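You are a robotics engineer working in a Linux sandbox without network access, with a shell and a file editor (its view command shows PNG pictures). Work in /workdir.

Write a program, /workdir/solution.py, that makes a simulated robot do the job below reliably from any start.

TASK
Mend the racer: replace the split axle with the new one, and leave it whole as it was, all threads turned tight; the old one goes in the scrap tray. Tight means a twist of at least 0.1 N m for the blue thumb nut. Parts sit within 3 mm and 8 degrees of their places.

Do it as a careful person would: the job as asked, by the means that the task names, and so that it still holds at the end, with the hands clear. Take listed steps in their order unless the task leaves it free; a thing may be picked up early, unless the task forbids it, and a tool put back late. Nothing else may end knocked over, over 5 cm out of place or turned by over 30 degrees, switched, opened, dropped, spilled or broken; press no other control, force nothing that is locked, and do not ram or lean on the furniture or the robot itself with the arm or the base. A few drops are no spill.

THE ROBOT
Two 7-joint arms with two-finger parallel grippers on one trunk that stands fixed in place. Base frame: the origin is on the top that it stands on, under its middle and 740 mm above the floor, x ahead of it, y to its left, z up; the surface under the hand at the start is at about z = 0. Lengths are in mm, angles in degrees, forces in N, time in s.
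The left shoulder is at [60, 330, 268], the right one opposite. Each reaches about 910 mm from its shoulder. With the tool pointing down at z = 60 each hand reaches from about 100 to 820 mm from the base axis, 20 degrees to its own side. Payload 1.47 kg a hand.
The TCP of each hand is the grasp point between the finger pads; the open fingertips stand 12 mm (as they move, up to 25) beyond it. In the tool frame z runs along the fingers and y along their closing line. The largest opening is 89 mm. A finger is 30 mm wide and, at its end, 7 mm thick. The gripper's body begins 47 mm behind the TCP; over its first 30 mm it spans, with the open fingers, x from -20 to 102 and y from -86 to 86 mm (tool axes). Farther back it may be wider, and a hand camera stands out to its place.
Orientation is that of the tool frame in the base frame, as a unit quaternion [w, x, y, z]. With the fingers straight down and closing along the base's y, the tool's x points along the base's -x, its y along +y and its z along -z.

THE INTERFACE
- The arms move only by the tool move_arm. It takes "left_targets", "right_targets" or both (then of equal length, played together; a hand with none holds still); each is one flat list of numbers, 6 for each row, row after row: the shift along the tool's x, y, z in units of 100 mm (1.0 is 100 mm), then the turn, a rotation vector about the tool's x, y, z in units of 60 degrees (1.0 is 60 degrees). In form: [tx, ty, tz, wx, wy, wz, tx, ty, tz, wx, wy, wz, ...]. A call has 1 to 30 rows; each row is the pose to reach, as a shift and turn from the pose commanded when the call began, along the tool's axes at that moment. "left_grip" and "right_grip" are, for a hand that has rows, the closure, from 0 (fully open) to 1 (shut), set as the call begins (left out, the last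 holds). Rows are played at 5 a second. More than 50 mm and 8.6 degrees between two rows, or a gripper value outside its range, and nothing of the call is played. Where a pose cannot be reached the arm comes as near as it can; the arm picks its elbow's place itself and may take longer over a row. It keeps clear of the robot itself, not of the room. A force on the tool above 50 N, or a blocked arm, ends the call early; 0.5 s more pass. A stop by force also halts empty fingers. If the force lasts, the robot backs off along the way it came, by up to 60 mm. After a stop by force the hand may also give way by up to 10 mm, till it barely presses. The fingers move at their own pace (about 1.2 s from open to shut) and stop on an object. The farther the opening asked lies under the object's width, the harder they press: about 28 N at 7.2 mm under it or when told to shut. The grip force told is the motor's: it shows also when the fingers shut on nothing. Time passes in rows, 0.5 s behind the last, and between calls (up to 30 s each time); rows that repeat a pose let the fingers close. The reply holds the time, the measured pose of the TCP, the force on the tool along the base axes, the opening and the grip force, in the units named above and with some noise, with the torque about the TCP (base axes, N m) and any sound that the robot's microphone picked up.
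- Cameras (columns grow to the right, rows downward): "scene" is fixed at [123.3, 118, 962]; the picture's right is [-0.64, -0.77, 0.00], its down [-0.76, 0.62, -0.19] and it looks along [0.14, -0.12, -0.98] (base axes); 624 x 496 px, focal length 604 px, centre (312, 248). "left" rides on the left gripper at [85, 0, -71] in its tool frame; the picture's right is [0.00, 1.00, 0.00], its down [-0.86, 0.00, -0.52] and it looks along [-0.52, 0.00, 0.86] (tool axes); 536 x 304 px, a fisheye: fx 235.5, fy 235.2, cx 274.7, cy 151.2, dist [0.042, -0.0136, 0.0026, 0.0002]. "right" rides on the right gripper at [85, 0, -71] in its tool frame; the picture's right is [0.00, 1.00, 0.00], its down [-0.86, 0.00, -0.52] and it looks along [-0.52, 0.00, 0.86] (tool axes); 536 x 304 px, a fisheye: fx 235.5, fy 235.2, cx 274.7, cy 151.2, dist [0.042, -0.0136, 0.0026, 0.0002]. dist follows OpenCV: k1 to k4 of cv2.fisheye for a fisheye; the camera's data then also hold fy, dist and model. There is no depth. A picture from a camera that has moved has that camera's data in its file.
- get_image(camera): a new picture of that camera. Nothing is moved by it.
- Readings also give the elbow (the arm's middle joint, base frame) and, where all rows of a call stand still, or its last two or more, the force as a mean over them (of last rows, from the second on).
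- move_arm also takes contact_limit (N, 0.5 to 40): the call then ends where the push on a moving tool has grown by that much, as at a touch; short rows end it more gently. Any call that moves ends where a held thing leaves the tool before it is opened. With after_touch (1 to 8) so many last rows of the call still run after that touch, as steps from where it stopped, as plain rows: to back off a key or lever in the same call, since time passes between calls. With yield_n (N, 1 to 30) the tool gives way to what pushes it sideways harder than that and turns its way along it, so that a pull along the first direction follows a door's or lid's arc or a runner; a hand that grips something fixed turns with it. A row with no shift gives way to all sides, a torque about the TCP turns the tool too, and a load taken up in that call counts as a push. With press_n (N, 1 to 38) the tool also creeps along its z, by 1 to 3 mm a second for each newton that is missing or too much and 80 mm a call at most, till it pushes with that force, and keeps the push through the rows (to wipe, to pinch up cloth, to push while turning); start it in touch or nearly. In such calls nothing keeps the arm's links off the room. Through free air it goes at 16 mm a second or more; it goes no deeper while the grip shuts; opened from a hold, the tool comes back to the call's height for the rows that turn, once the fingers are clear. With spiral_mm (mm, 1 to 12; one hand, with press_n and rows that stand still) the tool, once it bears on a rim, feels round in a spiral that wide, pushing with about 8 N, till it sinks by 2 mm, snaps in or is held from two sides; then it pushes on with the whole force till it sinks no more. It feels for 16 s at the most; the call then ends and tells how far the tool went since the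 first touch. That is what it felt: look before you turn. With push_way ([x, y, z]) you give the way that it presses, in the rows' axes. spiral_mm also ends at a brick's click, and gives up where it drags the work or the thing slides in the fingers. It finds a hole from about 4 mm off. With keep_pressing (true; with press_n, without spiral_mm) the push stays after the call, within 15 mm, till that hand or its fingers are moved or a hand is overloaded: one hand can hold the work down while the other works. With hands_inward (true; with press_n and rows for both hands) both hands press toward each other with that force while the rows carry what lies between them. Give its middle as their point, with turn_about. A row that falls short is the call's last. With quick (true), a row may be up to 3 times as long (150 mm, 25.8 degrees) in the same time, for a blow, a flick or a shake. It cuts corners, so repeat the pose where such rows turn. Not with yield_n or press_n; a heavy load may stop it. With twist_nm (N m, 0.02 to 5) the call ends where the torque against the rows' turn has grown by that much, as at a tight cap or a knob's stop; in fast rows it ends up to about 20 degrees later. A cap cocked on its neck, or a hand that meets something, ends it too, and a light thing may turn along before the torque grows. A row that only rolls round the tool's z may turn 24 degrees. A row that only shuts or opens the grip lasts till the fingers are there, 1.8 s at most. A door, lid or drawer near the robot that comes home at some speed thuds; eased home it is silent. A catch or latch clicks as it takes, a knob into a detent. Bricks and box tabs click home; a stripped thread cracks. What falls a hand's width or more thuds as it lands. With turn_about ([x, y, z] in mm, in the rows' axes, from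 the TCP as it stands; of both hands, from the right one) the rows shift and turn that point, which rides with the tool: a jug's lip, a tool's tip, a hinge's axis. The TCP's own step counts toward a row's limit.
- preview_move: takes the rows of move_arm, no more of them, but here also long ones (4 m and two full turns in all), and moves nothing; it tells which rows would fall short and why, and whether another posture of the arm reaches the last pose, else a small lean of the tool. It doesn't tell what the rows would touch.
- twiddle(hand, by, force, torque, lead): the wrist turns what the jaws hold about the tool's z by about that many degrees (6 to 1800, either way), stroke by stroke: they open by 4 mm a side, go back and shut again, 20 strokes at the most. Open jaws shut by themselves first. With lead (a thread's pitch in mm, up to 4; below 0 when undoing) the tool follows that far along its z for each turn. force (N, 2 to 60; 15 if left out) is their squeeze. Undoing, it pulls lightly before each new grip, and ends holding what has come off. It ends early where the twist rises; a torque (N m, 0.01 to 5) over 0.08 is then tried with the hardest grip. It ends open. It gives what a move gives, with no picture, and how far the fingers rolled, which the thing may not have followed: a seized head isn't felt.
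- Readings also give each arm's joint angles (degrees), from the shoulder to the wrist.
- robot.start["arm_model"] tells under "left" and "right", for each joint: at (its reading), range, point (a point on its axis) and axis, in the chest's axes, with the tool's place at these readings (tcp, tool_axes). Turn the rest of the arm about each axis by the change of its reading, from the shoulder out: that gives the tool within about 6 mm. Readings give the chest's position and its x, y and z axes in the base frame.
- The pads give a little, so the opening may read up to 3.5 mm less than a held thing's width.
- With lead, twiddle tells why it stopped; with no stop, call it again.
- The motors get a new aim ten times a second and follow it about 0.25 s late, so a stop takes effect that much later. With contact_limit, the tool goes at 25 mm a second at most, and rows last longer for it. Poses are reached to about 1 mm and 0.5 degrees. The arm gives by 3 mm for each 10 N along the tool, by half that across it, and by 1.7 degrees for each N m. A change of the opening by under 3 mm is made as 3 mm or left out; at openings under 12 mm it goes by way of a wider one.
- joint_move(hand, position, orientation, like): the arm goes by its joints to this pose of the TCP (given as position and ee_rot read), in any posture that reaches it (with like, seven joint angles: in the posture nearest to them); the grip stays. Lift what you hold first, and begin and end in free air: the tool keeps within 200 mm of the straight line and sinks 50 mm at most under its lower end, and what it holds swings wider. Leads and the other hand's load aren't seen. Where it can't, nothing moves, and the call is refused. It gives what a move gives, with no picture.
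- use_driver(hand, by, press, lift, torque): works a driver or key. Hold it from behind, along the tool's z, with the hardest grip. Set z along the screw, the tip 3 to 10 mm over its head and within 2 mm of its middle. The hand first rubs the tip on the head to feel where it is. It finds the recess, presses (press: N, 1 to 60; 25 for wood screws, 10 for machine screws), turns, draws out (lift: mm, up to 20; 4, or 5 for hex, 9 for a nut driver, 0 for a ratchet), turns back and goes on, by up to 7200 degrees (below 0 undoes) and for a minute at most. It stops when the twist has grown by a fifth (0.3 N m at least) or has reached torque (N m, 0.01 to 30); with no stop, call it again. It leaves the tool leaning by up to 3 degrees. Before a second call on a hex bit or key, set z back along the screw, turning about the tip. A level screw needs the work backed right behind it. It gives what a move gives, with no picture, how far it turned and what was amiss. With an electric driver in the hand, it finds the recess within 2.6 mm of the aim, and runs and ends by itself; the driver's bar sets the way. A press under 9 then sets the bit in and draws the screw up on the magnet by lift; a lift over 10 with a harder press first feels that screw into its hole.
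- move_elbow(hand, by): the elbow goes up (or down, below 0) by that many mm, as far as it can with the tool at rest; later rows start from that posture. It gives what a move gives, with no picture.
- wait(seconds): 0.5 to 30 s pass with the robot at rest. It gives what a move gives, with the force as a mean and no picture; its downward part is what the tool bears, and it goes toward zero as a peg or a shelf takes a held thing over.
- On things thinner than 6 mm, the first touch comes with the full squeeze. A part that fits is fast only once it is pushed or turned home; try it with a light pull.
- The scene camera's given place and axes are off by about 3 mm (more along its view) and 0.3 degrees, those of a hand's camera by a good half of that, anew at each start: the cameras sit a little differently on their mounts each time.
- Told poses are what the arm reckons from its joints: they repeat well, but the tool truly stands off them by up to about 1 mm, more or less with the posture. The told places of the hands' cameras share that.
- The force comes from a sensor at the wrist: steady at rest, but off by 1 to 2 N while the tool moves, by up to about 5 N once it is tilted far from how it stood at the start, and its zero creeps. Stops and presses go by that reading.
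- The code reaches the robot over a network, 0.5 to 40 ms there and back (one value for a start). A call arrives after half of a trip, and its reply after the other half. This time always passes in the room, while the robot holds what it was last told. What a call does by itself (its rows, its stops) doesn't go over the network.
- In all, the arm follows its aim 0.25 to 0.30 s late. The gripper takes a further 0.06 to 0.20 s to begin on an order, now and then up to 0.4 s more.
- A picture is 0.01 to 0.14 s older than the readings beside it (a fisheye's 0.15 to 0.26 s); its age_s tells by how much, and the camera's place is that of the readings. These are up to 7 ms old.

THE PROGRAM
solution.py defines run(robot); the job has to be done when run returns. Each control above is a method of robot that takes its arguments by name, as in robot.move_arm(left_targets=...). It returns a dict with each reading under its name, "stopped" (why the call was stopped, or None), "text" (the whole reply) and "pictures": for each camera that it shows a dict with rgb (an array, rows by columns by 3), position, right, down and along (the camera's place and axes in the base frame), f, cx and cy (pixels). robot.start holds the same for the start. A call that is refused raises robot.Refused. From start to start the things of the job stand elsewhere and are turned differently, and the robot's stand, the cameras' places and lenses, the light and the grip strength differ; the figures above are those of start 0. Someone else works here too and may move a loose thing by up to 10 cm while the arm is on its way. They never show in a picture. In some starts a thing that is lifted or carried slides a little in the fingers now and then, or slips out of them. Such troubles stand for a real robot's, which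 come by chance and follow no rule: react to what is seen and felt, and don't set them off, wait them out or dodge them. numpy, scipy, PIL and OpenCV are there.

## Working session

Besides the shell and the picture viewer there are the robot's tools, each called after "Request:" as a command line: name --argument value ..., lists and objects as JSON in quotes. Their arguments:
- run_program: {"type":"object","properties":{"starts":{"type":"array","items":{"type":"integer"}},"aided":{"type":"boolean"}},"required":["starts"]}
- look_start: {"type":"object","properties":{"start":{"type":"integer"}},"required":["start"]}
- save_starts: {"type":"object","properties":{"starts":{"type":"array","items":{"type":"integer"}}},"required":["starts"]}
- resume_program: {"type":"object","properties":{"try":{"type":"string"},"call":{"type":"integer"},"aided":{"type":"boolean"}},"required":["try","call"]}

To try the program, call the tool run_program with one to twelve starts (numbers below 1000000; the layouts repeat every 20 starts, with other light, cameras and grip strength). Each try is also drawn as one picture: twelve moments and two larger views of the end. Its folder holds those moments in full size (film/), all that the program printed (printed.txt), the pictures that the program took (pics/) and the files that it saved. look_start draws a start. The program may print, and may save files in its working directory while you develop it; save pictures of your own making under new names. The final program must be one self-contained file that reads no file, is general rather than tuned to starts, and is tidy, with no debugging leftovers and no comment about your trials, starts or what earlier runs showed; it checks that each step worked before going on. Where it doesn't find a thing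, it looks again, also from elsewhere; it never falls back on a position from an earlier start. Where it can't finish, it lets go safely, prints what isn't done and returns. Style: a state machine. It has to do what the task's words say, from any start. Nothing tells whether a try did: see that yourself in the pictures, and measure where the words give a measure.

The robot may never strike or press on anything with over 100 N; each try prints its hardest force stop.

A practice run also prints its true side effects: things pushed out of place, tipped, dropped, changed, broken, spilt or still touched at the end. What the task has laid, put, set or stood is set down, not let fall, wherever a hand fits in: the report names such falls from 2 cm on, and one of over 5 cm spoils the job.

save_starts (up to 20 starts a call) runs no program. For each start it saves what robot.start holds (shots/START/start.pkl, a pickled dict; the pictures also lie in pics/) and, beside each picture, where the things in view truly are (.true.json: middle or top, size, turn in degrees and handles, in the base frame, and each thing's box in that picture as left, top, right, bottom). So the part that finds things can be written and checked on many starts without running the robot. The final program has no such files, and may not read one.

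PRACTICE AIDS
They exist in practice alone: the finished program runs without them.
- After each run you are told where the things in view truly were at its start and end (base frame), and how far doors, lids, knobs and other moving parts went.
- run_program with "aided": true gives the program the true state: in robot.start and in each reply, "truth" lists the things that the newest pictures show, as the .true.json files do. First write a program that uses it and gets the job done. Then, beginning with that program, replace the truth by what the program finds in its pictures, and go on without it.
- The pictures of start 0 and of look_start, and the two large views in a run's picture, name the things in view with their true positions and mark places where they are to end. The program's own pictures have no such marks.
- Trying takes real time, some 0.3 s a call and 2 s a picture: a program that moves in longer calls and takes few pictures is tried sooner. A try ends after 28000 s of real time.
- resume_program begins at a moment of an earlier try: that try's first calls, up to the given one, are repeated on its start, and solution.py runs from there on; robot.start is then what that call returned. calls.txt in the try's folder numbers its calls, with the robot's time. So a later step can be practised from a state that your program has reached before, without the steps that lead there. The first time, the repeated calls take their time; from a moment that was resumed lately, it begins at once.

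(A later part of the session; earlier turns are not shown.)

```bash
cd /workdir && cat src/f_*.py; cat dev/hook.py
```

```text
# ------------------------------------------------------------------------------------------------ arms

POSTURE = [70, -25, -45, 122, -18, 75, -135]    # the right arm's joints, with the elbow up and to its own side


class Trouble(Exception):
    """A step went wrong in a way that another attempt may mend."""


def upright(x, y, z, yaw):
    """The tool pointing down, its camera side toward the heading yaw."""
    return flat(x, y, z, yaw) @ pose(turn=(180, 0, 0))


class Arm:
    """One arm. Every move starts from the measured pose, so that small offsets don't add up."""

    def __init__(self, robot, side):
        self.robot, self.side = robot, side
        self.shoulder = np.array(robot.start['arm_model'][side]['point'][0][:2])
        self.read(robot.start)

    def read(self, reply):
        w, x, y, z = reply[self.side + '_ee_rot']
        self.tool = pose(reply[self.side + '_position'], Rotation.from_quat([x, y, z, w]).as_rotvec(degrees=True))
        self.force = np.array(reply.get(self.side + '_mean force', reply[self.side + '_ft_force']))
        self.twist = reply[self.side + '_moment'][2]
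        self.opening = reply[self.side + '_opening']
        self.grip_force = reply[self.side + '_finger_force']
        self.joints = reply[self.side + '_joint angles']

    def targets(self, rows):
        return {self.side + '_targets': (np.array(rows, float) / (100, 100, 100, 60, 60, 60)).ravel().tolist()}

    def play(self, rows, rest=0, opening=None, **options):
        """Play rows of shift and turn, then rest; tells whether they ran to their end."""
        if opening is not None:
            options[self.side + '_grip'] = float(np.clip(1 - opening / OPEN, 0, 1))
        reply = self.robot.move_arm(**self.targets(rows + rows[-1:] * rest), **options)
        self.read(reply)
        return not reply['stopped']

    def swing_to(self, target):
        """By how much the arm swings about its shoulder on the way to the pose."""
        now, then = (complex(*(T[:2, 3] - self.shoulder)) for T in (self.tool, target))
        return np.angle(then / now, deg=True)

    def wrist_at(self, target):
        """The last joint's angle at the pose."""
        way = inverse(self.tool) @ target
        roll = np.degrees(np.arctan2(way[1, 0] - way[0, 1], way[0, 0] + way[1, 1]))
        return wrap(self.joints[6] + roll + self.swing_to(target))

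    def cramp(self, target):
        """How much too near the shoulder the pose brings the wrist."""
        return max(0.0, 205 - np.linalg.norm(apply(target, (0, 0, -247)) - (*self.shoulder, 268)))

    def path(self, target, step, turn=8.0):
        """Poses in the tool's frame that lead straight to the target, rolling the way the wrist has room for."""
        roll = self.wrist_at(target) - self.joints[6] - self.swing_to(target)
        way = inverse(self.tool) @ target
        lean = turn_of(way @ pose(turn=(0, 0, -roll)))
        count = int(max(np.linalg.norm(way[:3, 3]) / step, np.hypot(roll, np.linalg.norm(lean)) / turn)) + 1
        return [pose(way[:3, 3] * s, lean * s) @ pose(turn=(0, 0, roll * s)) for s in np.linspace(0, 1, count + 1)]

    def reaches(self, target):
        rows = [(*T[:3, 3], *turn_of(T)) for T in self.path(target, 100, 30)[1:]]
        verdict = self.robot.preview_move(**self.targets(rows)).get(self.side + ' hand would fall short') or ''
        return str(len(rows)) not in verdict.split('(')[0].replace(',', ' ').split()

    def move(self, target, step=30.0, rest=0, **options):
        """Go straight to the pose; tells whether nothing stopped it."""
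        path = self.path(target, step)
        for first in range(0, len(path) - 1, 21):
            legs = [inverse(path[first]) @ T for T in path[first + 1:first + 22]]
            if not self.play([(*T[:3, 3], *turn_of(T)) for T in legs], rest * (first + 22 >= len(path)), **options):
                return False
        return True

    def go(self, target, **options):
        """Move through free air."""
        if not self.move(target, **options):
            raise Trouble('the arm was stopped on its way')
        distance, angle = gap(self.tool, target)
        if distance > 8 or angle > 5:
            raise Trouble('the arm fell short')

    def settle(self, target):
        """Come to rest on the pose; the joints stick a little, so what is left is made up in part steps."""
        if gap(self.tool, target)[0] > 1:
            self.go(target, step=15, rest=2)
        for _ in range(4):
            if apart(self.tool, target) < 0.4:
                return
            self.play([(*0.6 * (inverse(self.tool) @ target)[:2, 3], 0, 0, 0, 0)], rest=2)

    def rise(self, by, step=15.0, **options):
        self.go(shifted(self.tool, (0, 0, by)), step=step, **options)

    def fingers(self, opening):
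        self.play([np.zeros(6)], opening=opening)

    def roll(self, angle, advance=0.0, rate=23.0, **options):
        """Turn about the tool's z, clockwise from above, and advance along it."""
        shares = np.linspace(0, 1, int(abs(angle) / rate) + 2)[1:]
        return self.play([(0, 0, advance * s, 0, 0, angle * s) for s in shares], **options)

    def repose(self, target, like):
        """Go to the pose by the joints, in the posture nearest to the one given."""
        x, y, z, w = Rotation.from_matrix(target[:3, :3]).as_quat().tolist()
        self.read(self.robot.joint_move(hand=self.side, position=target[:3, 3].tolist(), orientation=[w, x, y, z], like=like))

    def has(self, hold):
        """Whether the fingers press on something as wide as the hold."""
        return self.grip_force > 4 and -5.5 < self.opening - hold.width < 3




# ===== dev hook =====
import pickle, traceback, builtins
_LOG = open('log.txt', 'w')
def _log(*a): _LOG.write(' '.join(str(x) for x in a) + '\n'); _LOG.flush()
_G = dict(t=0, state='', n=0, truth=None, calls=0)
def print(*a):
    _log('PRINT', *a)
    if a[0].startswith(('Not', 'The')): builtins.print(_G['t'], str(a)[:60])
def _six(T): return np.round(np.r_[T[:3, 3], turn_of(T)], 1).tolist()
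class _Robot:
    def __init__(self, robot): self._r = robot; self.start = robot.start; self.Refused = robot.Refused
    def __getattr__(self, name):
        def call(**kw):
            r = getattr(self._r, name)(**kw); _G['calls'] += 1
            if name == 'preview_move': _log('    preview', len(kw.get('right_targets', [])) // 6, r['text'][:200].replace('\n', ' '))
            if 'truth' in r and name == 'get_image': _G['truth'] = r['truth']
            if 'right_position' in r:
                _G['t'] = r['time_s']
                rows = kw.get('right_targets', [])
                o = {k: (round(v, 2) if isinstance(v, float) else v) for k, v in kw.items() if not k.endswith('targets')}
                extra = [l[:150] for l in r['text'].split('\n') if not l.startswith(('left', 'right_', 'time_s', 'chest', 'stops so', 'right joints allow'))]
                last = np.round(np.array(rows[-6:]) * (100, 100, 100, 60, 60, 60), 1).tolist() if rows else ''
                _log(f"  #{_G['calls']} {r['time_s']} {name[:5]} {len(rows)//6} {last} {o or ''} -> {r['right_position']} F{r.get('right_mean force', r['right_ft_force'])} Mz {r['right_moment'][2]} o{r['right_opening']} J{np.round(r['right_joint angles']).astype(int).tolist()}", extra or '')
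            return r
        return call
_Shot = Shot.__init__
def _shot(self, picture, camera, fingers=()):
    _Shot(self, picture, camera, fingers)
    job = _G['job']; self.n = _G['n']; _G['n'] += 1
    if SAVE: pickle.dump(dict(pic=picture, camera=camera, fingers=list(fingers), tool=job.arm.tool, opening=job.arm.opening, truth=_G['truth'], state=_G['state'], t=_G['t'], in_hand=job.in_hand,
        part=job.part and job.part.name, things={p.name: (p.pose, getattr(p, 'place', None)) for p in job.parts + [job.racer, job.tray]}), open(f's{self.n:03d}.pkl', 'wb'))
    T = [f"{t['name'].split()[-1] if 'axle' not in t['name'] else t['name'].split()[0]}{tuple(int(v) for v in t['centre'])}y{t['yaw']:.0f}t{t['tilt']}" for t in (_G['truth'] or []) if 'centre' in t and any(k in t['name'] for k in ('nut', 'wing', 'body', 'axle', 'chassis', 'tray', 'board'))]
    _log(f"  #{_G['calls']} SHOT {self.n}", *T)
Shot.__init__ = _shot
_fit = fit
def fit(shots, shape, guess, *a, **k):
    T, ag, M = _fit(shots, shape, guess, *a, **k)
    names = ['axle' if 'axle' in p.name else 'nut' if 'nut' in p.name else p.name for p in _G['job'].parts + [_G['job'].racer, _G['job'].tray] if p.shape is shape] or ['held']
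    if not _G.get('quiet'): _log('    fit', names[0], [s.n for s in shots], 'at', _six(T), 'moved', _six(inverse(guess) @ T), f'agree {ag:.2f}', _six(M) if k.get('calibrate') else '')
    return T, ag, M
def _wrap(name):
    f = getattr(Job, name)
    def g(self):
        _G['state'] = name; _log('STATE', name, self.part and self.part.name, self.goal, _G['t'], '#', _G['calls'])
        if name in KEEP: pickle.dump(_dump(self), open(f"job{_G['calls']}.pkl", 'wb'))
        return f(self)
    g.__name__ = name; setattr(Job, name, g)
def _dump(job):
    return dict(mount=job.mount, things={p.name: (p.pose, getattr(p, 'place', None)) for p in job.parts + [job.racer, job.tray]}, spots={p.name: T for p, T in job.spots.items()},
                loose=[p.name for p in job.loose_nuts], wide=[s.n for s in job.wide_shots])
DROP = 0.0; SEED = 0
SAVE = True; KEEP = ('inspect',)
for _n in STATES: _wrap(_n)
_hunt = hunt
def hunt(shots, part, *a):
    _G['quiet'] = True; T, ag = _hunt(shots, part, *a); _G['quiet'] = False
    key = 'nut' if 'nut' in part.name else part.name; c = apply(T, middle(part.shape))
    tr = sorted([t for t in (_G['truth'] or []) if key in t['name'] and 'centre' in t], key=lambda t: np.linalg.norm(c - t['centre']))[:1]
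    _log('    HUNT', part.name, [s.n for s in shots], c.round(1).tolist(), f'h{heading(T):.0f} t{tilt(T):.0f} agree {ag:.2f}', 'true', [(t['centre'], t['yaw'], t['tilt']) for t in tr])
    return T, ag
_easiest = Job.easiest
def _e(self, options, others):
    b = _easiest(self, options, others); T = b[0]
    if _G['state'] != 'x': _log('    EASY', T[:3, 3].round().tolist(), f'lean {180 - tilt(T):.0f} z{T[:3, 2].round(2).tolist()} w{b[1].width} room {clearance(placed(T, hand_shape(b[1].open)), others):.1f} wrist {self.arm.wrist_at(T):.0f}')
    return b
Job.easiest = _e
_play = Arm.play
def _p(self, rows, rest=0, opening=None, **o):
    job = _G['job']; rnd = _G['rnd']
    if opening is not None and job.hold is not None and opening == job.hold.shut: _G['drop'] = None
    if job.in_hand is not None and job.part.place is None and _G['state'] in ('lay_aside', 'scrap', 'seat') and not o and opening is None:
        if _G.get('drop') is None:
            n = _G['drops'][job.part.name, job.goal]
            _G['drop'] = _G['t'] + rnd.uniform(0.3, 5.0) if rnd.random() < DROP * (n < 1) else 1e9
        k = max(int((_G['drop'] - _G['t']) / 0.2), 0)
        if k < len(rows):
            _G['drop'] = 1e9; _G['drops'][job.part.name, job.goal] += 1
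            P = [np.eye(4)] + [pose(r[:3], r[3:]) for r in rows]
            if k: _play(self, rows[:k])
            _log('DROP', job.part.name, job.goal, (self.tool[:3, 3] - job.racer.pose[:3, 3]).round().tolist())
            _play(self, [(*T[:3, 3], *turn_of(T)) for T in (inverse(P[k]) @ Q for Q in P[k + 1:k + 4])], 1, min(job.hold.width + 8, OPEN))
            _play(self, [np.zeros(6)], 0, job.hold.shut)
            return False
    return _play(self, rows, rest, opening, **o)
Arm.play = _p
def run(robot):
    _G['rnd'] = np.random.default_rng(int(robot.start['pictures']['right']['rgb'].sum()) + SEED); _G['drops'] = Counter()
    job = _G['job'] = Job(_Robot(robot))
    try: job.run()
    except Exception: builtins.print(traceback.format_exc()[-1500:]); _log(traceback.format_exc())
```

```bash
cd /workdir && cat src/g_*.py
```

```text
# ------------------------------------------------------------------------------------------------ the job

HOVER = 115.0       # TCP height for a close look
ALOFT = 210.0       # for a look round a place
LOOKOUT = 300.0     # for a wide look
WRIST = 135.0       # a stroke turns the last joint between minus and plus this
THREAD = 7.0        # how far above its home a nut leaves the thread
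TIGHT = 0.15        # N m, well over the twist asked for
ATTEMPTS = 10       # at each move of a part
IN_HAND = (1, 0.3, 3, 0.3, 4, 0.3)      # spreads of a held part's slide; the pads leave it three ways to go
ON_RACER = (2, 2, 4, 2, 2, 2)           # spreads of a part about its home
ODDMENTS = [('hidden', box((-1000, 1000), (-1000, 1000), (0, 36)))]     # what may lie about unseen
PECKS = [(0, 0)] + [(r * np.cos(a), r * np.sin(a)) for r, n in ((1.4, 6), (2.8, 10)) for a in np.arange(n) * 2 * np.pi / n]


def righting(in_hand, share=1.0):
    """The way down in the tool frame that sets a held part most nearly upright, as far as the hand can lean."""
    x, y, z = -in_hand[:3, 2]
    pitch = np.clip(np.arctan2(-x, z), *np.radians((-25, 85))) * share * min(np.hypot(x, z) / 0.5, 1)
    roll = np.clip(np.arcsin(np.clip(y, -1, 1)), *np.radians((-40, 40))) * share
    return np.array([-np.sin(pitch) * np.cos(roll), np.sin(roll), np.cos(pitch) * np.cos(roll)])


class Job:
    """The state machine. Each state is a method that returns the next one; Trouble leads to recover."""

    def __init__(self, robot):
        self.robot = robot
        self.arm, self.idle_arm = Arm(robot, 'right'), Arm(robot, 'left')
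        self.mount = inverse(self.arm.tool) @ told_camera(robot.start['pictures']['right'])
        self.nuts = [make_nut('front nut', (34, 0, 63)), make_nut('rear nut', (-44, 0, 68))]
        self.covers = self.nuts + [make_wing(), make_body()]        # in the order in which they come off
        self.old_axle, self.new_axle = make_axle('split axle', squeeze=10), make_axle('new axle', squeeze=6.5)
        self.new_axle.place = 'board'
        self.parts = self.covers + [self.old_axle, self.new_axle]
        self.racer, self.tray = Thing('racer', []), Thing('scrap tray', TRAY, period=180)
        self.wide_shots = []            # they show where the board is bare
        self.spots = {}                 # where the parts are laid aside
        self.loose_nuts = set()
        self.part = self.goal = None    # the move at hand: to 'board', 'tray' or 'racer'
        self.hold = None                # how the part is held
        self.in_hand = None             # its pose in the tool frame
        self.first_seen = None          # that pose as last fitted to a picture, with the fit's bias
        self.unloaded = 0.0             # the force reading with nothing hanging on the hand
        self.failed_grips = []
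        self.attempts = Counter()
        self.troubles = 0               # since the last move was chosen

    def run(self):
        state = self.make_room
        while state:
            try:
                state = state()
            except (Trouble, self.robot.Refused) as trouble:
                print(f'{state.__name__}: {trouble}')
                self.troubles += 1
                state = None if state == self.give_up else self.recover if self.troubles < 5 else self.give_up

    # ---- what is where

    def place_racer(self, T):
        """Note the racer's pose, and with it its present shape and the poses of the parts on it."""
        mounted = [part for part in self.parts if part.place == 'racer']
        self.racer.shape = CHASSIS + [solid for part in mounted for solid in placed(part.home, part.shape)]
        self.racer.pose = T
        for part in mounted:
            part.pose = None if T is None else T @ part.home

    def solids_but(self, thing):
        """All that is known to be on the table, other than the thing."""
        held = self.part if self.in_hand is not None else None
        rest = [part for part in self.parts if part not in (thing, held) and (thing, part.place) != (self.racer, 'racer')]
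        solids = [solid for other in rest for solid in other.solids()] + ([] if thing is self.tray else self.tray.solids())
        return solids if thing is self.racer or self.racer.pose is None else solids + placed(self.racer.pose, CHASSIS)

    def load(self):
        """The held part's solids in the tool frame."""
        return [] if self.in_hand is None else [('hidden', solid) for _, solid in placed(self.in_hand, self.part.shape)]

    def is_home(self, part):
        """Whether the part sits in its place; a nut may stand anywhere on its stud."""
        home = self.racer.pose @ part.home
        if part in self.nuts:
            home = shifted(home, (0, 0, np.clip(part.pose[2, 3] - home[2, 3], 0, THREAD)))
        return part.is_near(part.pose, home, 2.5, 10 if part in self.nuts else 4)

    def height_on_stud(self, nut):
        return nut.pose[2, 3] - nut.home[2, 3]

    def free_spot(self, part):
        """The nearest place on the board with room for the part, and for the hand beside the whole racer."""
        plan = Plan(None, self.racer.pose[:3, 3], 400, BOARD, 3.0)
        bare = np.zeros((plan.size, plan.size), np.uint8)
        for plan.shot in self.wide_shots:
            bare[plan.view([plan.shot.maps['board'] * plan.shot.visible()])[..., 0] > 0.5] = 1
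        bare = cv2.morphologyEx(bare, cv2.MORPH_CLOSE, np.ones((2, 2), np.uint8))
        taken = self.solids_but(part)
        for cover in self.covers:
            taken += placed(self.racer.pose @ cover.home, cover.shape)
            if cover is not part and cover in self.spots and self.old_axle.place == 'racer':
                taken += placed(self.spots[cover], cover.shape)
        room = cv2.distanceTransform(plan.cover(bare, taken, 0), cv2.DIST_L2, 5) * plan.step
        footprint = plan.cover(np.zeros_like(bare), placed(part.lying(self.racer.pose), part.shape), 1)
        margin = int(part.radius / plan.step) + 1
        window = slice(plan.size // 2 - margin, plan.size // 2 + margin + 1)
        room = cv2.erode(room, footprint[window, window])[::2, ::2]
        places = plan.place(*np.indices(bare.shape))[::2, ::2][room > 15]
        costs = np.linalg.norm(places - part.pose[:3, 3], axis=1) - 20 * np.minimum(room[room > 15], 32)
        hand = placed(part.holds[0].tool, hand_shape(part.holds[0].open))
        for x, y, _ in places[np.argsort(costs)]:
            spot = flat(x, y, part.rest, heading(self.racer.pose))
            if np.linalg.norm(spot[:2, 3] - self.arm.shoulder) > 230 and clearance(placed(spot, hand), taken) > 3:
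                return spot
        raise Trouble(f'there is no room for the {part.name}')

    # ---- seeing

    def look(self, *in_the_way):
        picture = self.robot.get_image(camera='right')['pictures']['right']
        return Shot(picture, self.arm.tool @ self.mount, placed(self.arm.tool, [*finger_shape(self.arm.opening), *in_the_way]))

    def look_from(self, view):
        """Take a picture from the pose, or from as near to it as the arm and the things on the table allow."""
        view = shifted(view, UP * max(0, rise_over(placed(view, hand_shape(OPEN) + self.load()), self.solids_but(None) + ODDMENTS)))
        outward = np.r_[view[:2, 3] - self.arm.shoulder, 0]
        while self.arm.cramp(view):
            view = shifted(view, 5 * outward / np.linalg.norm(outward))
        self.travel(view, rest=2, opening=OPEN if self.in_hand is None else None)
        return self.look(*self.load())

    def look_at_scene(self):
        picture = self.robot.get_image(camera='scene')['pictures']['scene']
        return Shot(picture, told_camera(picture))

    def sightings(self, thing):
        """Poses at which the thing may be: where it last was, then what wide looks from several places turn up."""
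        def likely(shot, centre, half):
            return [T for score, T in search(shot, thing, centre, half, self.solids_but(thing)) if score > sure]

        if thing.pose is not None:
            yield thing.pose
        for sure in (1.15, 0.8):
            yield from likely(self.look_at_scene(), (350, 0), 450)
            for y in (-200, -400, 0, 200):
                shot = self.look_from(upright(330, y, LOOKOUT, 180))
                yield from likely(shot, (300, y), 200)
                yield from likely(self.look_at_scene(), (350, 0), 450)

    def glance(self, thing, T):
        """Measure a thing that lies flat near the pose from right above; tells whether it is there."""
        for _ in range(3):
            view = self.best_grip(thing, T)[0] if thing in self.parts else upright(*T[:3, 3], 180)
            shot = self.look_from(upright(*T[:2, 3], HOVER, heading(view)))
            seen, agreement, _ = fit([shot], thing.shape, T, thing.spread(PLANAR), self.solids_but(thing))
            if agreement < (0.7 if thing in self.parts else 0.5):
                return False
            if apart(seen, T) < 8:
                thing.pose = seen
                return True
            T = seen
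        return False

    def locate(self, part, T):
        """Measure a part that lies anyhow from three sides, first from high up; tells whether it is near the pose."""
        for height, half, least in ((ALOFT, 140, 0.35), (HOVER, 30 + part.radius / 2, 0.5)):
            centre = apply(T, middle(part.shape))
            view = upright(*centre[:2], height, 0)
            side = np.sign(self.arm.joints[6])
            rolls = [side * wrist - self.arm.wrist_at(view) for wrist in (110, 0, -110)]
            shots = [self.look_from(view @ flat(0, 0, 0, roll)) for roll in rolls]
            T, agreement = hunt(shots, part, centre, half, self.solids_but(part))
            if agreement < least:
                return False
            part.pose = T
        if part.axis is not None:
            part.pose = spun(T @ pose(turn=(180 * (T[2, 2] < 0), 0, 0)), part.axis, UP)
        return True

    def find(self, thing):
        """Have a close look at a loose thing, and search for it if it isn't where it was."""
        last = thing.pose
        if thing is self.tray:
            found = any(self.glance(thing, T) for T in self.sightings(thing))
        elif thing.place and last is not None and self.glance(thing, last):
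            return
        else:
            found = any(self.locate(thing, T) for T in self.sightings(thing))
            if found and self.is_home(thing):
                thing.place = 'racer'
            elif last is None or not thing.is_near(thing.pose, last, 15, 8):
                thing.place = None
        if not found:
            raise Trouble(f'the {thing.name} is nowhere to be seen')

    def see_in_hand(self, guess):
        """The held part's pose in the tool frame as a new picture shows it, and how many pixels that is off the guess."""
        part, shot, guess = self.part, self.look(), self.arm.tool @ guess
        squashed = placed(np.diag([1, min(self.arm.opening / self.hold.width, 1), 1, 1]), part.shape)
        fits = [fit([shot], squashed, guess, part.spread(IN_HAND), self.solids_but(part), reaches=reaches)
                for reaches in ((4, 3, 2), (14, 8, 5, 3, 2))]
        T, agreement, _ = fits[int(fits[1][1] > fits[0][1] + 0.03)]
        if agreement < 0.35 or not self.arm.has(self.hold):
            raise Trouble(f'the {part.name} is not in the fingers as it should be')
        before, after = (shot.pixels(apply(guessed, corners(part.shape))) for guessed in (guess, T))
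        return inverse(self.arm.tool) @ T, np.linalg.norm(after - before, axis=1).mean()

    def follow_slide(self):
        """Take up whatever the held part has slid since it was last seen."""
        seen, pixels = self.see_in_hand(self.first_seen)
        if pixels > 1.3:
            self.in_hand = self.in_hand @ inverse(self.first_seen) @ seen
            self.first_seen = seen

    # ---- choosing how to take and to lay a part

    def easiest(self, options, others):
        """Of the options (cost, tool's pose, hold, ...), the best once lean, reach and room for the hand are counted."""
        def strain(tool):
            misses = sum(distance < 10 and angle < 12 for distance, angle in (gap(tool, T) for T in self.failed_grips))
            return 180 - tilt(tool) + 2 * self.arm.cramp(tool) + 0.1 * max(abs(self.arm.wrist_at(tool) + 30), 90) + 15 * misses

        best, least = None, np.inf
        for cost, tool, hold, *rest in sorted(((cost + strain(tool), tool, *rest) for cost, tool, *rest in options), key=lambda o: o[0]):
            if cost < least:
                room = clearance(placed(tool, hand_shape(hold.open)), others, 4.0)
                cost += 5 * (4 - room) + 100 * (room < 0.1)
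            if cost < least and not self.arm.reaches(tool):
                cost += 200
            if cost < least:
                best, least = (tool, hold, *rest), cost
        return best

    def best_grip(self, part, T):
        """The tool's pose, the hold and the part's pose in the tool frame, to take a loose part that lies at T."""
        ground = min(corners(placed(T, part.shape))[:, 2].min(), BOARD) + 1
        options = []
        for hold in part.holds:
            hand = corners(hand_shape(hold.width))
            for swing in np.arange(-180, 180, 7.5):
                for side in (0, 180):
                    tool = T @ hold.frame @ pose(turn=(0, swing, 0)) @ flat(0, 0, 0, side) @ hold.tool
                    if tilt(tool) < 125:
                        continue
                    too_low = max(0, ground - apply(tool, hand)[:, 2].min())
                    tool = shifted(tool, UP * too_low)
                    in_hand = inverse(tool) @ T
                    if part.axis == 1:
                        in_hand = spun(in_hand, 1, -UP)
                    down = righting(in_hand)
                    askew = np.degrees(np.arccos(np.clip(-down @ in_hand[:3, 2], -1, 1)))
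                    cost = 0.6 * np.degrees(np.arccos(down[2])) + 2 * askew + too_low ** 2 + 20 * (hold.width != part.holds[0].width)
                    options.append((cost, tool, hold, in_hand))
        return self.easiest(options, self.solids_but(part) + placed(T, part.shape))

    def best_lay(self, spot):
        """The tool's pose that sets the held part on the spot, flat or else so that it tips over into lying flat."""
        part, options = self.part, []
        points, centre = corners(part.shape), pose(middle(part.shape))
        hand = corners(hand_shape(self.hold.width))
        floor = apply(spot, points)[:, 2].min()
        for yaw in range(0, 360, 180 if part.period else 30):
            T = spot @ centre @ flat(0, 0, 0, yaw) @ inverse(centre)
            tool = T @ inverse(self.in_hand)
            for share in (1, 0.85, 0.7, 0.55):
                tip = pose(turn=Rotation.align_vectors([-UP], [tool[:3, :3] @ righting(self.in_hand, share)])[0].as_rotvec(degrees=True))
                pivot = pose(min(apply(T, points), key=lambda point: tip[2, :3] @ point))
< truncated lines 267-269 >
...d == 360)
                options.append((cost, shifted(tipped, UP * (too_high + floor - pivot[2, 3])), self.hold, T))
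        tool, _, T = self.easiest(options, self.solids_but(part))
        return tool, T

    def is_held_true(self):
        """Whether the part can be put into the racer as it is held."""
        return self.hold.width == self.part.holds[0].width and tilt(self.in_hand) > (177 if self.part in self.nuts else 170)

    # ---- moving

    def travel(self, target, **options):
        """Go up, across and down to the pose, just high enough to clear what lies under the way."""
        arm = self.arm
        load, others = hand_shape(arm.opening) + self.load(), self.solids_but(None) + ODDMENTS
        way = [at_height(arm.tool @ T, 0) for T in arm.path(target, 20, 15)]
        level = max(target[2, 3], *(rise_over(placed(T, load), others) for T in way))
        step = 30 if self.in_hand is None else 15
        if arm.tool[2, 3] < level - 2:
            arm.go(at_height(arm.tool, level), step=step)
        if target[2, 3] < level - 2:
            arm.go(at_height(target, level), step=step)
        arm.go(target, step=step, **options)

    def comes_free(self, by):
        """Lift the part a little; if the racer hangs on it, lower it again."""
        self.arm.rise(by, step=3, rest=3)
        if self.arm.force[2] > self.unloaded - 1.8:
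            return True
        self.arm.rise(-by, step=3)
        return False

    def turn_nut(self, angle, **options):
        """Turn the held nut clockwise, following its thread; tells whether nothing stopped that."""
        arm, nut = self.arm, self.part
        before = arm.joints[6]
        done = arm.roll(angle, angle * PITCH / 360, **options)
        height = self.height_on_stud(nut) - (arm.joints[6] - before) * PITCH / 360
        nut.pose = at_height(nut.pose, nut.home[2, 3] + np.clip(height, 0, THREAD))
        return done

    def regrip(self, wrist):
        """Let go of the nut, turn the wrist back and take it again."""
        arm, nut = self.arm, self.part
        arm.fingers(self.hold.width + 9)
        arm.roll(wrist - arm.joints[6], arm.tool[2, 3] - (nut.pose @ self.hold.tool)[2, 3], rest=1)
        self.unloaded = arm.force[2]
        arm.fingers(self.hold.shut)
        self.in_hand = inverse(self.hold.tool)
        if not arm.has(self.hold):
            raise Trouble(f'the {nut.name} is no longer between the fingers')

    def tighten(self):
        """Turn the nut on in small steps; tells whether it got tight, or still runs free."""
        twists = []
        while len(twists) < 8 or max(twists[-8:]) > 0.05:
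            if len(twists) > 40:
                raise Trouble(f'the {self.part.name} does not get tight')
            if self.arm.joints[6] > WRIST + 15:
                self.regrip(0)
            self.turn_nut(4, rest=2)
            twists.append(self.arm.twist)
            if sum(twist >= TIGHT for twist in twists) == 2 or twists[-1] > 1.4 * TIGHT:
                return True
        return False

    def let_go(self):
        """Open the fingers and draw the hand back along them."""
        arm = self.arm
        self.part.pose = arm.tool @ self.in_hand
        self.in_hand = None
        arm.fingers(min(self.hold.width + 11, OPEN))
        arm.go(arm.tool @ pose((0, 0, -30 - (180 - tilt(arm.tool)))), step=15)

    def set_down(self, spot, place):
        """Bring the held part to the spot and lower it till it bears there; then let go."""
        arm, part = self.arm, self.part
        tool, spot = self.best_lay(spot)
        self.travel(shifted(tool, UP * 25))
        clear = arm.move(shifted(tool, UP * 7), step=4, contact_limit=4)
        touched = not clear or not arm.move(shifted(tool, UP * -12), step=1, contact_limit=3)
        if not arm.has(self.hold) or not touched or arm.tool[2, 3] > tool[2, 3] + 15:
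            raise Trouble(f'the {part.name} did not come to rest where it should')
        self.let_go()
        if part.is_near(part.pose, spot, 20, 10):
            part.pose, part.place = at_height(part.lying(part.pose), spot[2, 3]), place
        else:
            part.pose = spot
            arm.go(at_height(arm.tool, ALOFT))

    # ---- states

    def make_room(self):
        """Park the left arm, and bring the right one into its working posture."""
        for arm in (self.idle_arm, self.arm):
            arm.go(at_height(arm.tool, max(arm.tool[2, 3], 360)), opening=OPEN)
        self.idle_arm.move(upright(300, 480, 360, 180))
        self.arm.repose(upright(350, -330, 380, 180), POSTURE)
        return self.find_racer

    def find_racer(self):
        """Find the racer, and from four sides measure both its place and the camera's on the hand."""
        self.place_racer(None)
        for T in self.sightings(self.racer):
            shot = self.look_from(upright(*apply(T, (0, -40, 0))[:2], 220, heading(T) + 90))
            T, agreement, _ = fit([shot], self.racer.shape, T, others=self.solids_but(self.racer))
            if agreement < 0.5:
                continue
            self.place_racer(T)
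            views = ((-5, 90), (-25, 0), (-5, -90), (15, -160))
            shots = [self.look_from(T @ upright(x, 0, HOVER, yaw)) for x, yaw in views] + [shot]
            T, agreement, change = fit(shots, self.racer.shape, T, others=self.solids_but(self.racer), calibrate=True)
            if agreement > 0.5:
                self.mount = self.mount @ change
                self.place_racer(T)
                self.wide_shots += shots
                return self.inspect if self.part else self.survey
            self.place_racer(None)
        raise Trouble('the racer is nowhere to be seen')

    def survey(self):
        """Find the tray and the new axle, and choose where to lay the parts, the largest first."""
        for thing in (self.tray, self.new_axle):
            found = search(self.wide_shots[-1], thing, self.racer.pose[:3, 3], 350, self.solids_but(thing))
            if found and found[0][0] > 1.4:
                thing.pose = found[0][1]
            else:
                self.find(thing)
        self.wide_shots.append(self.look_at_scene())
        for part in reversed(self.covers):
            self.spots[part] = self.free_spot(part)
        return self.inspect

    def inspect(self):
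        """Measure the racer anew, and see that each part on it is in its place."""
        T = self.racer.pose
        self.place_racer(T)
        if self.arm.joints[0] < 10 or tilt(self.arm.tool) < 150:
            self.arm.go(at_height(self.arm.tool, 250))
            self.arm.repose(T @ upright(-5, 0, 250, 90), POSTURE)
        shots = [self.look_from(T @ upright(x, 0, HOVER, yaw)) for x, yaw in ((-5, 90), (-40, 0))]
        T, agreement, _ = fit(shots, self.racer.shape, T, others=self.solids_but(self.racer))
        if agreement < 0.3:
            self.racer.pose = None
            raise Trouble('the racer is not where it was')
        self.place_racer(T)
        for part in self.parts:
            if part.place == 'racer':
                part.pose, agreement, _ = fit(shots, part.shape, part.pose, part.spread(ON_RACER), self.solids_but(part), reaches=(8, 5, 3, 2))
                if agreement < 0.55 or not self.is_home(part):
                    part.place = None
                    self.find(part)
            if part in self.nuts and (part.place != 'racer' or self.height_on_stud(part) > 2.5):
                self.loose_nuts.add(part)
        return self.choose

    def choose(self):
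        """Take off all that covers the lowest missing part, clear the split axle away, and then fit that part."""
        order = [self.new_axle] + self.covers[::-1]
        missing = [part for part in order if part.place != 'racer' or part in self.loose_nuts]
        above = order[order.index(missing[0]) + 1:] if missing else []
        moves = [(part, 'board') for part in above[::-1] if part.place != 'board']
        moves += [(self.old_axle, 'tray')] * (self.old_axle.place != 'tray') + [(part, 'racer') for part in missing]
        if not moves:
            return self.finish
        self.part, self.goal = moves[0]
        self.attempts[moves[0]] += 1
        self.troubles = 0
        return self.grasp if self.attempts[moves[0]] <= ATTEMPTS else self.give_up

    def grasp(self):
        """Come down over the part, close the fingers, and see that they have it."""
        arm, part = self.arm, self.part
        if part.place == 'racer':
            self.hold = part.holds[0]
            grip = flat(*part.pose[:3, 3], heading(self.racer.pose if part.axis else part.pose)) @ self.hold.tool
            in_hand = inverse(self.hold.tool)
        else:
            self.find(part)
            if part.place == 'racer':
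                return self.inspect
            grip, self.hold, in_hand = self.best_grip(part, part.pose)
        self.failed_grips.append(grip)
        arm.fingers(self.hold.open)
        self.travel(grip @ pose((0, 0, -32)), rest=2)
        self.unloaded = arm.force[2]
        if not arm.move(grip, step=5, contact_limit=5):
            raise Trouble(f'the fingers met something on their way to the {part.name}')
        arm.settle(grip)
        arm.fingers(self.hold.shut)
        if not arm.has(self.hold):
            raise Trouble(f'the fingers missed the {part.name}')
        self.in_hand = in_hand
        if part in self.nuts and part.place == 'racer':
            return self.screw_down if self.goal == 'racer' else self.unscrew
        return self.lift

    def unscrew(self):
        """Turn the nut off, stroke by stroke, till a light pull finds it free."""
        nut = self.part
        self.loose_nuts.add(nut)
        for _ in range(16):
            self.regrip(WRIST)
            if not self.turn_nut(-WRIST - self.arm.joints[6]):
                raise Trouble(f'turning the {nut.name} was stopped')
            if self.height_on_stud(nut) > THREAD - 0.7 and self.comes_free(3):
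                return self.lift
        raise Trouble(f'the {nut.name} does not come off')

    def lift(self):
        """Lift the part clear of where it sat, and see how it lies in the fingers if it is to be fitted."""
        part = self.part
        fit_next = self.goal == 'racer' and self.is_held_true()
        if fit_next:
            self.first_seen, pixels = self.see_in_hand(self.in_hand)
            fit_next = pixels < 6
        if not self.comes_free(6):
            self.let_go()
            raise Trouble(f'the {part.name} sticks')
        self.failed_grips.clear()
        part.place = None
        self.place_racer(self.racer.pose)
        return self.seat if fit_next else self.scrap if self.goal == 'tray' else self.lay_aside

    def lay_aside(self):
        """Set the part down on a free spot of the board."""
        part = self.part
        self.spots[part] = self.free_spot(part)
        self.set_down(self.spots[part], 'board')
        self.find(part)
        return self.inspect

    def scrap(self):
        """Set the split axle down in the tray."""
        self.find(self.tray)
        self.set_down(flat(*self.tray.pose[:2, 3], self.part.rest + 4, heading(self.tray.pose)), 'tray')
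        self.find(self.part)
        return self.inspect

    def seat(self):
        """Lower the part into its place by touch, feeling round about if it catches."""
        arm, part = self.arm, self.part
        is_nut = part in self.nuts
        homes = [self.racer.pose @ part.home @ flat(0, 0, 0, yaw) for yaw in range(0, 360, part.period or 15)]
        home = min(homes, key=lambda T: abs(arm.wrist_at(T @ inverse(self.in_hand)) + WRIST * is_nut))
        self.travel(shifted(home @ inverse(self.in_hand), UP * (part.entry + 8)), rest=2)
        self.unloaded = arm.force[2]
        self.follow_slide()
        seated = shifted(home @ inverse(self.in_hand), UP * THREAD * is_nut)
        over = part.entry + 3 - THREAD * is_nut
        for dx, dy in PECKS:
            arm.settle(shifted(seated, (dx, dy, over)))
            arm.move(shifted(seated, (dx, dy, -5)), step=1, contact_limit=part.push)
            if not arm.has(self.hold):
                raise Trouble(f'the {part.name} left the fingers')
            if arm.tool[2, 3] < seated[2, 3] + (2 if is_nut else 6) or not self.comes_free(4):
                part.place = 'racer'
                if is_nut:
                    part.pose = shifted(home, UP * THREAD)
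                    return self.screw_down
                self.let_go()
                return self.inspect
            arm.go(at_height(arm.tool, seated[2, 3] + over), step=4)
        raise Trouble(f'the {part.name} does not go into its place')

    def screw_down(self):
        """Run the nut down till the twist rises, then tighten it."""
        arm, nut = self.arm, self.part
        for _ in range(24):
            if arm.joints[6] > WRIST - 30:
                self.regrip(-WRIST)
            runs_free = self.turn_nut(WRIST - arm.joints[6], rate=12, twist_nm=0.07) and arm.twist < 0.07
            if not runs_free and self.tighten():
                self.loose_nuts.discard(nut)
                self.let_go()
                return self.inspect
        raise Trouble(f'the {nut.name} does not take on its thread')

    def recover(self):
        """Lay aside what the hand still carries; else get it free, and look for a part that it lost."""
        arm, part = self.arm, self.part
        arm.read(self.robot.wait(seconds=1.0))
        if self.in_hand is not None and part.place is None:
            part.pose = arm.tool @ self.in_hand
            if arm.has(self.hold):
                return self.lay_aside
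        self.in_hand = None
        arm.fingers(min(arm.opening + 20, OPEN))
        arm.go(arm.tool @ pose((0, 0, -30)), step=15)
        arm.go(at_height(arm.tool, max(arm.tool[2, 3], ALOFT)))
        if self.racer.pose is None:
            return self.make_room
        if part is None:
            return self.survey
        if part.place != 'racer':
            self.find(part)
        return self.inspect

    def finish(self):
        self.arm.rise(150, step=30)
        print('The racer has its new axle and is whole again, its nuts are tight, and the split axle is in the scrap tray.')

    def give_up(self):
        """Let go safely, and tell what is left undone."""
        undone = [f'the {part.name} is not on the racer' for part in [self.new_axle] + self.covers if part.place != 'racer']
        undone += [f'the {nut.name} is not tight' for nut in self.loose_nuts]
        undone += ['the split axle is not in the scrap tray'] * (self.old_axle.place != 'tray')
        print('Not done:', '; '.join(undone) or 'the last check of the racer')
        if self.in_hand is not None and self.arm.has(self.hold) and self.part.place is None:
            self.arm.move(at_height(self.arm.tool, 20), step=2, contact_limit=3)
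        self.arm.fingers(min(self.arm.opening + 15, OPEN))
        self.arm.move(at_height(self.arm.tool, 250))


def run(robot):
    Job(robot).run()
```

```bash
cd /workdir && sed -n 255,275p src/g_job.py; cat build.sh; ./build.sh dev; tail -5 solution.py; ls runs | tail -5
```

```text
    def best_lay(self, spot):
        """The tool's pose that sets the held part on the spot, flat or else so that it tips over into lying flat."""
        part, options = self.part, []
        points, centre = corners(part.shape), pose(middle(part.shape))
        hand = corners(hand_shape(self.hold.width))
        floor = apply(spot, points)[:, 2].min()
        for yaw in range(0, 360, 180 if part.period else 30):
            T = spot @ centre @ flat(0, 0, 0, yaw) @ inverse(centre)
            tool = T @ inverse(self.in_hand)
            for share in (1, 0.85, 0.7, 0.55):
                tip = pose(turn=Rotation.align_vectors([-UP], [tool[:3, :3] @ righting(self.in_hand, share)])[0].as_rotvec(degrees=True))
                pivot = pose(min(apply(T, points), key=lambda point: tip[2, :3] @ point))
                tipped = pivot @ tip @ inverse(pivot) @ tool
                too_high = max(0, floor - apply(tipped, hand)[:, 2].min())
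                cost = 2 * tilt(tip) + 3 * too_high + 10 * (yaw > 0 and part.period == 360)
                options.append((cost, shifted(tipped, UP * (too_high + floor - pivot[2, 3])), self.hold, T))
        tool, _, T = self.easiest(options, self.solids_but(part))
        return tool, T

    def is_held_true(self):
        """Whether the part can be put into the racer as it is held."""
#!/bin/bash
# build.sh [dev]
cd /workdir
cat src/[a-z]_*.py > solution.py
if [ "$1" = dev ]; then
  echo; echo "STATES = $(python - <<'P'
import re
s=open('/workdir/src/g_job.py').read(); s=s[s.index('# ---- states'):]
print(re.findall(r'\n    def (\w+)\(self\):', s))
P
)" >> solution.py; cat dev/hook.py >> solution.py
fi
python -m py_compile solution.py && wc -l solution.py

1418 solution.py
def run(robot):
    _G['rnd'] = np.random.default_rng(int(robot.start['pictures']['right']['rgb'].sum()) + SEED); _G['drops'] = Counter()
    job = _G['job'] = Job(_Robot(robot))
    try: job.run()
    except Exception: builtins.print(traceback.format_exc()[-1500:]); _log(traceback.format_exc())
014_start5
014_start6
014_start7
014_start8
014_start9
```

Request:
run_program --starts '[3]' --aided true

```text
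start 3: the program ran to its end; ended at 768 s after 451 calls; force stops 0; side effects: none; picture: runs/015_start3/film.png
truly, at the start (base frame, mm): narrow axle middle [280.0, -72.0, 29.0], turned -90.0 degrees; new axle middle [362.0, -384.0, 26.0], turned 142.0 degrees; green racer body middle [280.0, -116.0, 54.0], turned -90.0 degrees; white racer wing middle [280.0, -196.0, 62.0], turned -90.0 degrees; blue thumb nut middle [280.0, -96.0, 63.0], turned -90.0 degrees; blue thumb nut middle [280.0, -174.0, 68.0], turned -90.0 degrees; split axle middle [280.0, -192.0, 29.0], turned -90.0 degrees; scrap tray top [345.0, 105.0, 12.0], turned -90.0 degrees; racer leaflet middle [584.0, -75.0, 133.0], turned -89.0 degrees; racer chassis middle [280.0, -130.0, 44.0], turned -90.0 degrees; scrap tray middle [345.0, 105.0, 23.0], turned -90.0 degrees; racer repair kit board middle [325.0, -130.0, 14.0], turned -90.0 degrees
truly, at the end (base frame, mm): narrow axle middle [280.0, -72.0, 29.0], turned -91.0 degrees; new axle middle [280.0, -193.0, 29.0], turned -90.0 degrees; green racer body middle [280.0, -117.0, 54.0], turned -90.0 degrees; white racer wing middle [281.0, -197.0, 62.0], turned -89.0 degrees; blue thumb nut middle [281.0, -96.0, 63.0], turned -21.0 degrees; blue thumb nut middle [280.0, -174.0, 68.0], turned -172.0 degrees; split axle middle [346.0, 105.0, 30.0], turned -90.0 degrees; scrap tray top [345.0, 105.0, 12.0], turned -90.0 degrees; racer chassis middle [280.0, -130.0, 44.0], turned -91.0 degrees; racer repair kit board middle [325.0, -130.0, 14.0], turned -90.0 degrees; racer leaflet middle [584.0, -75.0, 133.0], turned -89.0 degrees; scrap tray middle [345.0, 105.0, 23.0], turned -90.0 degrees; red t-shirt middle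 [433.0, 351.0, 32.0], its own corners (two of the hem, then the upper outer ends) [[354.0, 347.0, 1.0], [426.0, 356.0, 1.0], [482.0, 253.0, 1.0], [378.0, 428.0, 1.0]], the middle of its top edge [516.0, 330.0, 5.0], 20% lying open; blue plug middle [187.0, 562.0, 6.0], turned -90.0 degrees
768.2 ('The racer has its new axle and is whole again, its nuts ar
```

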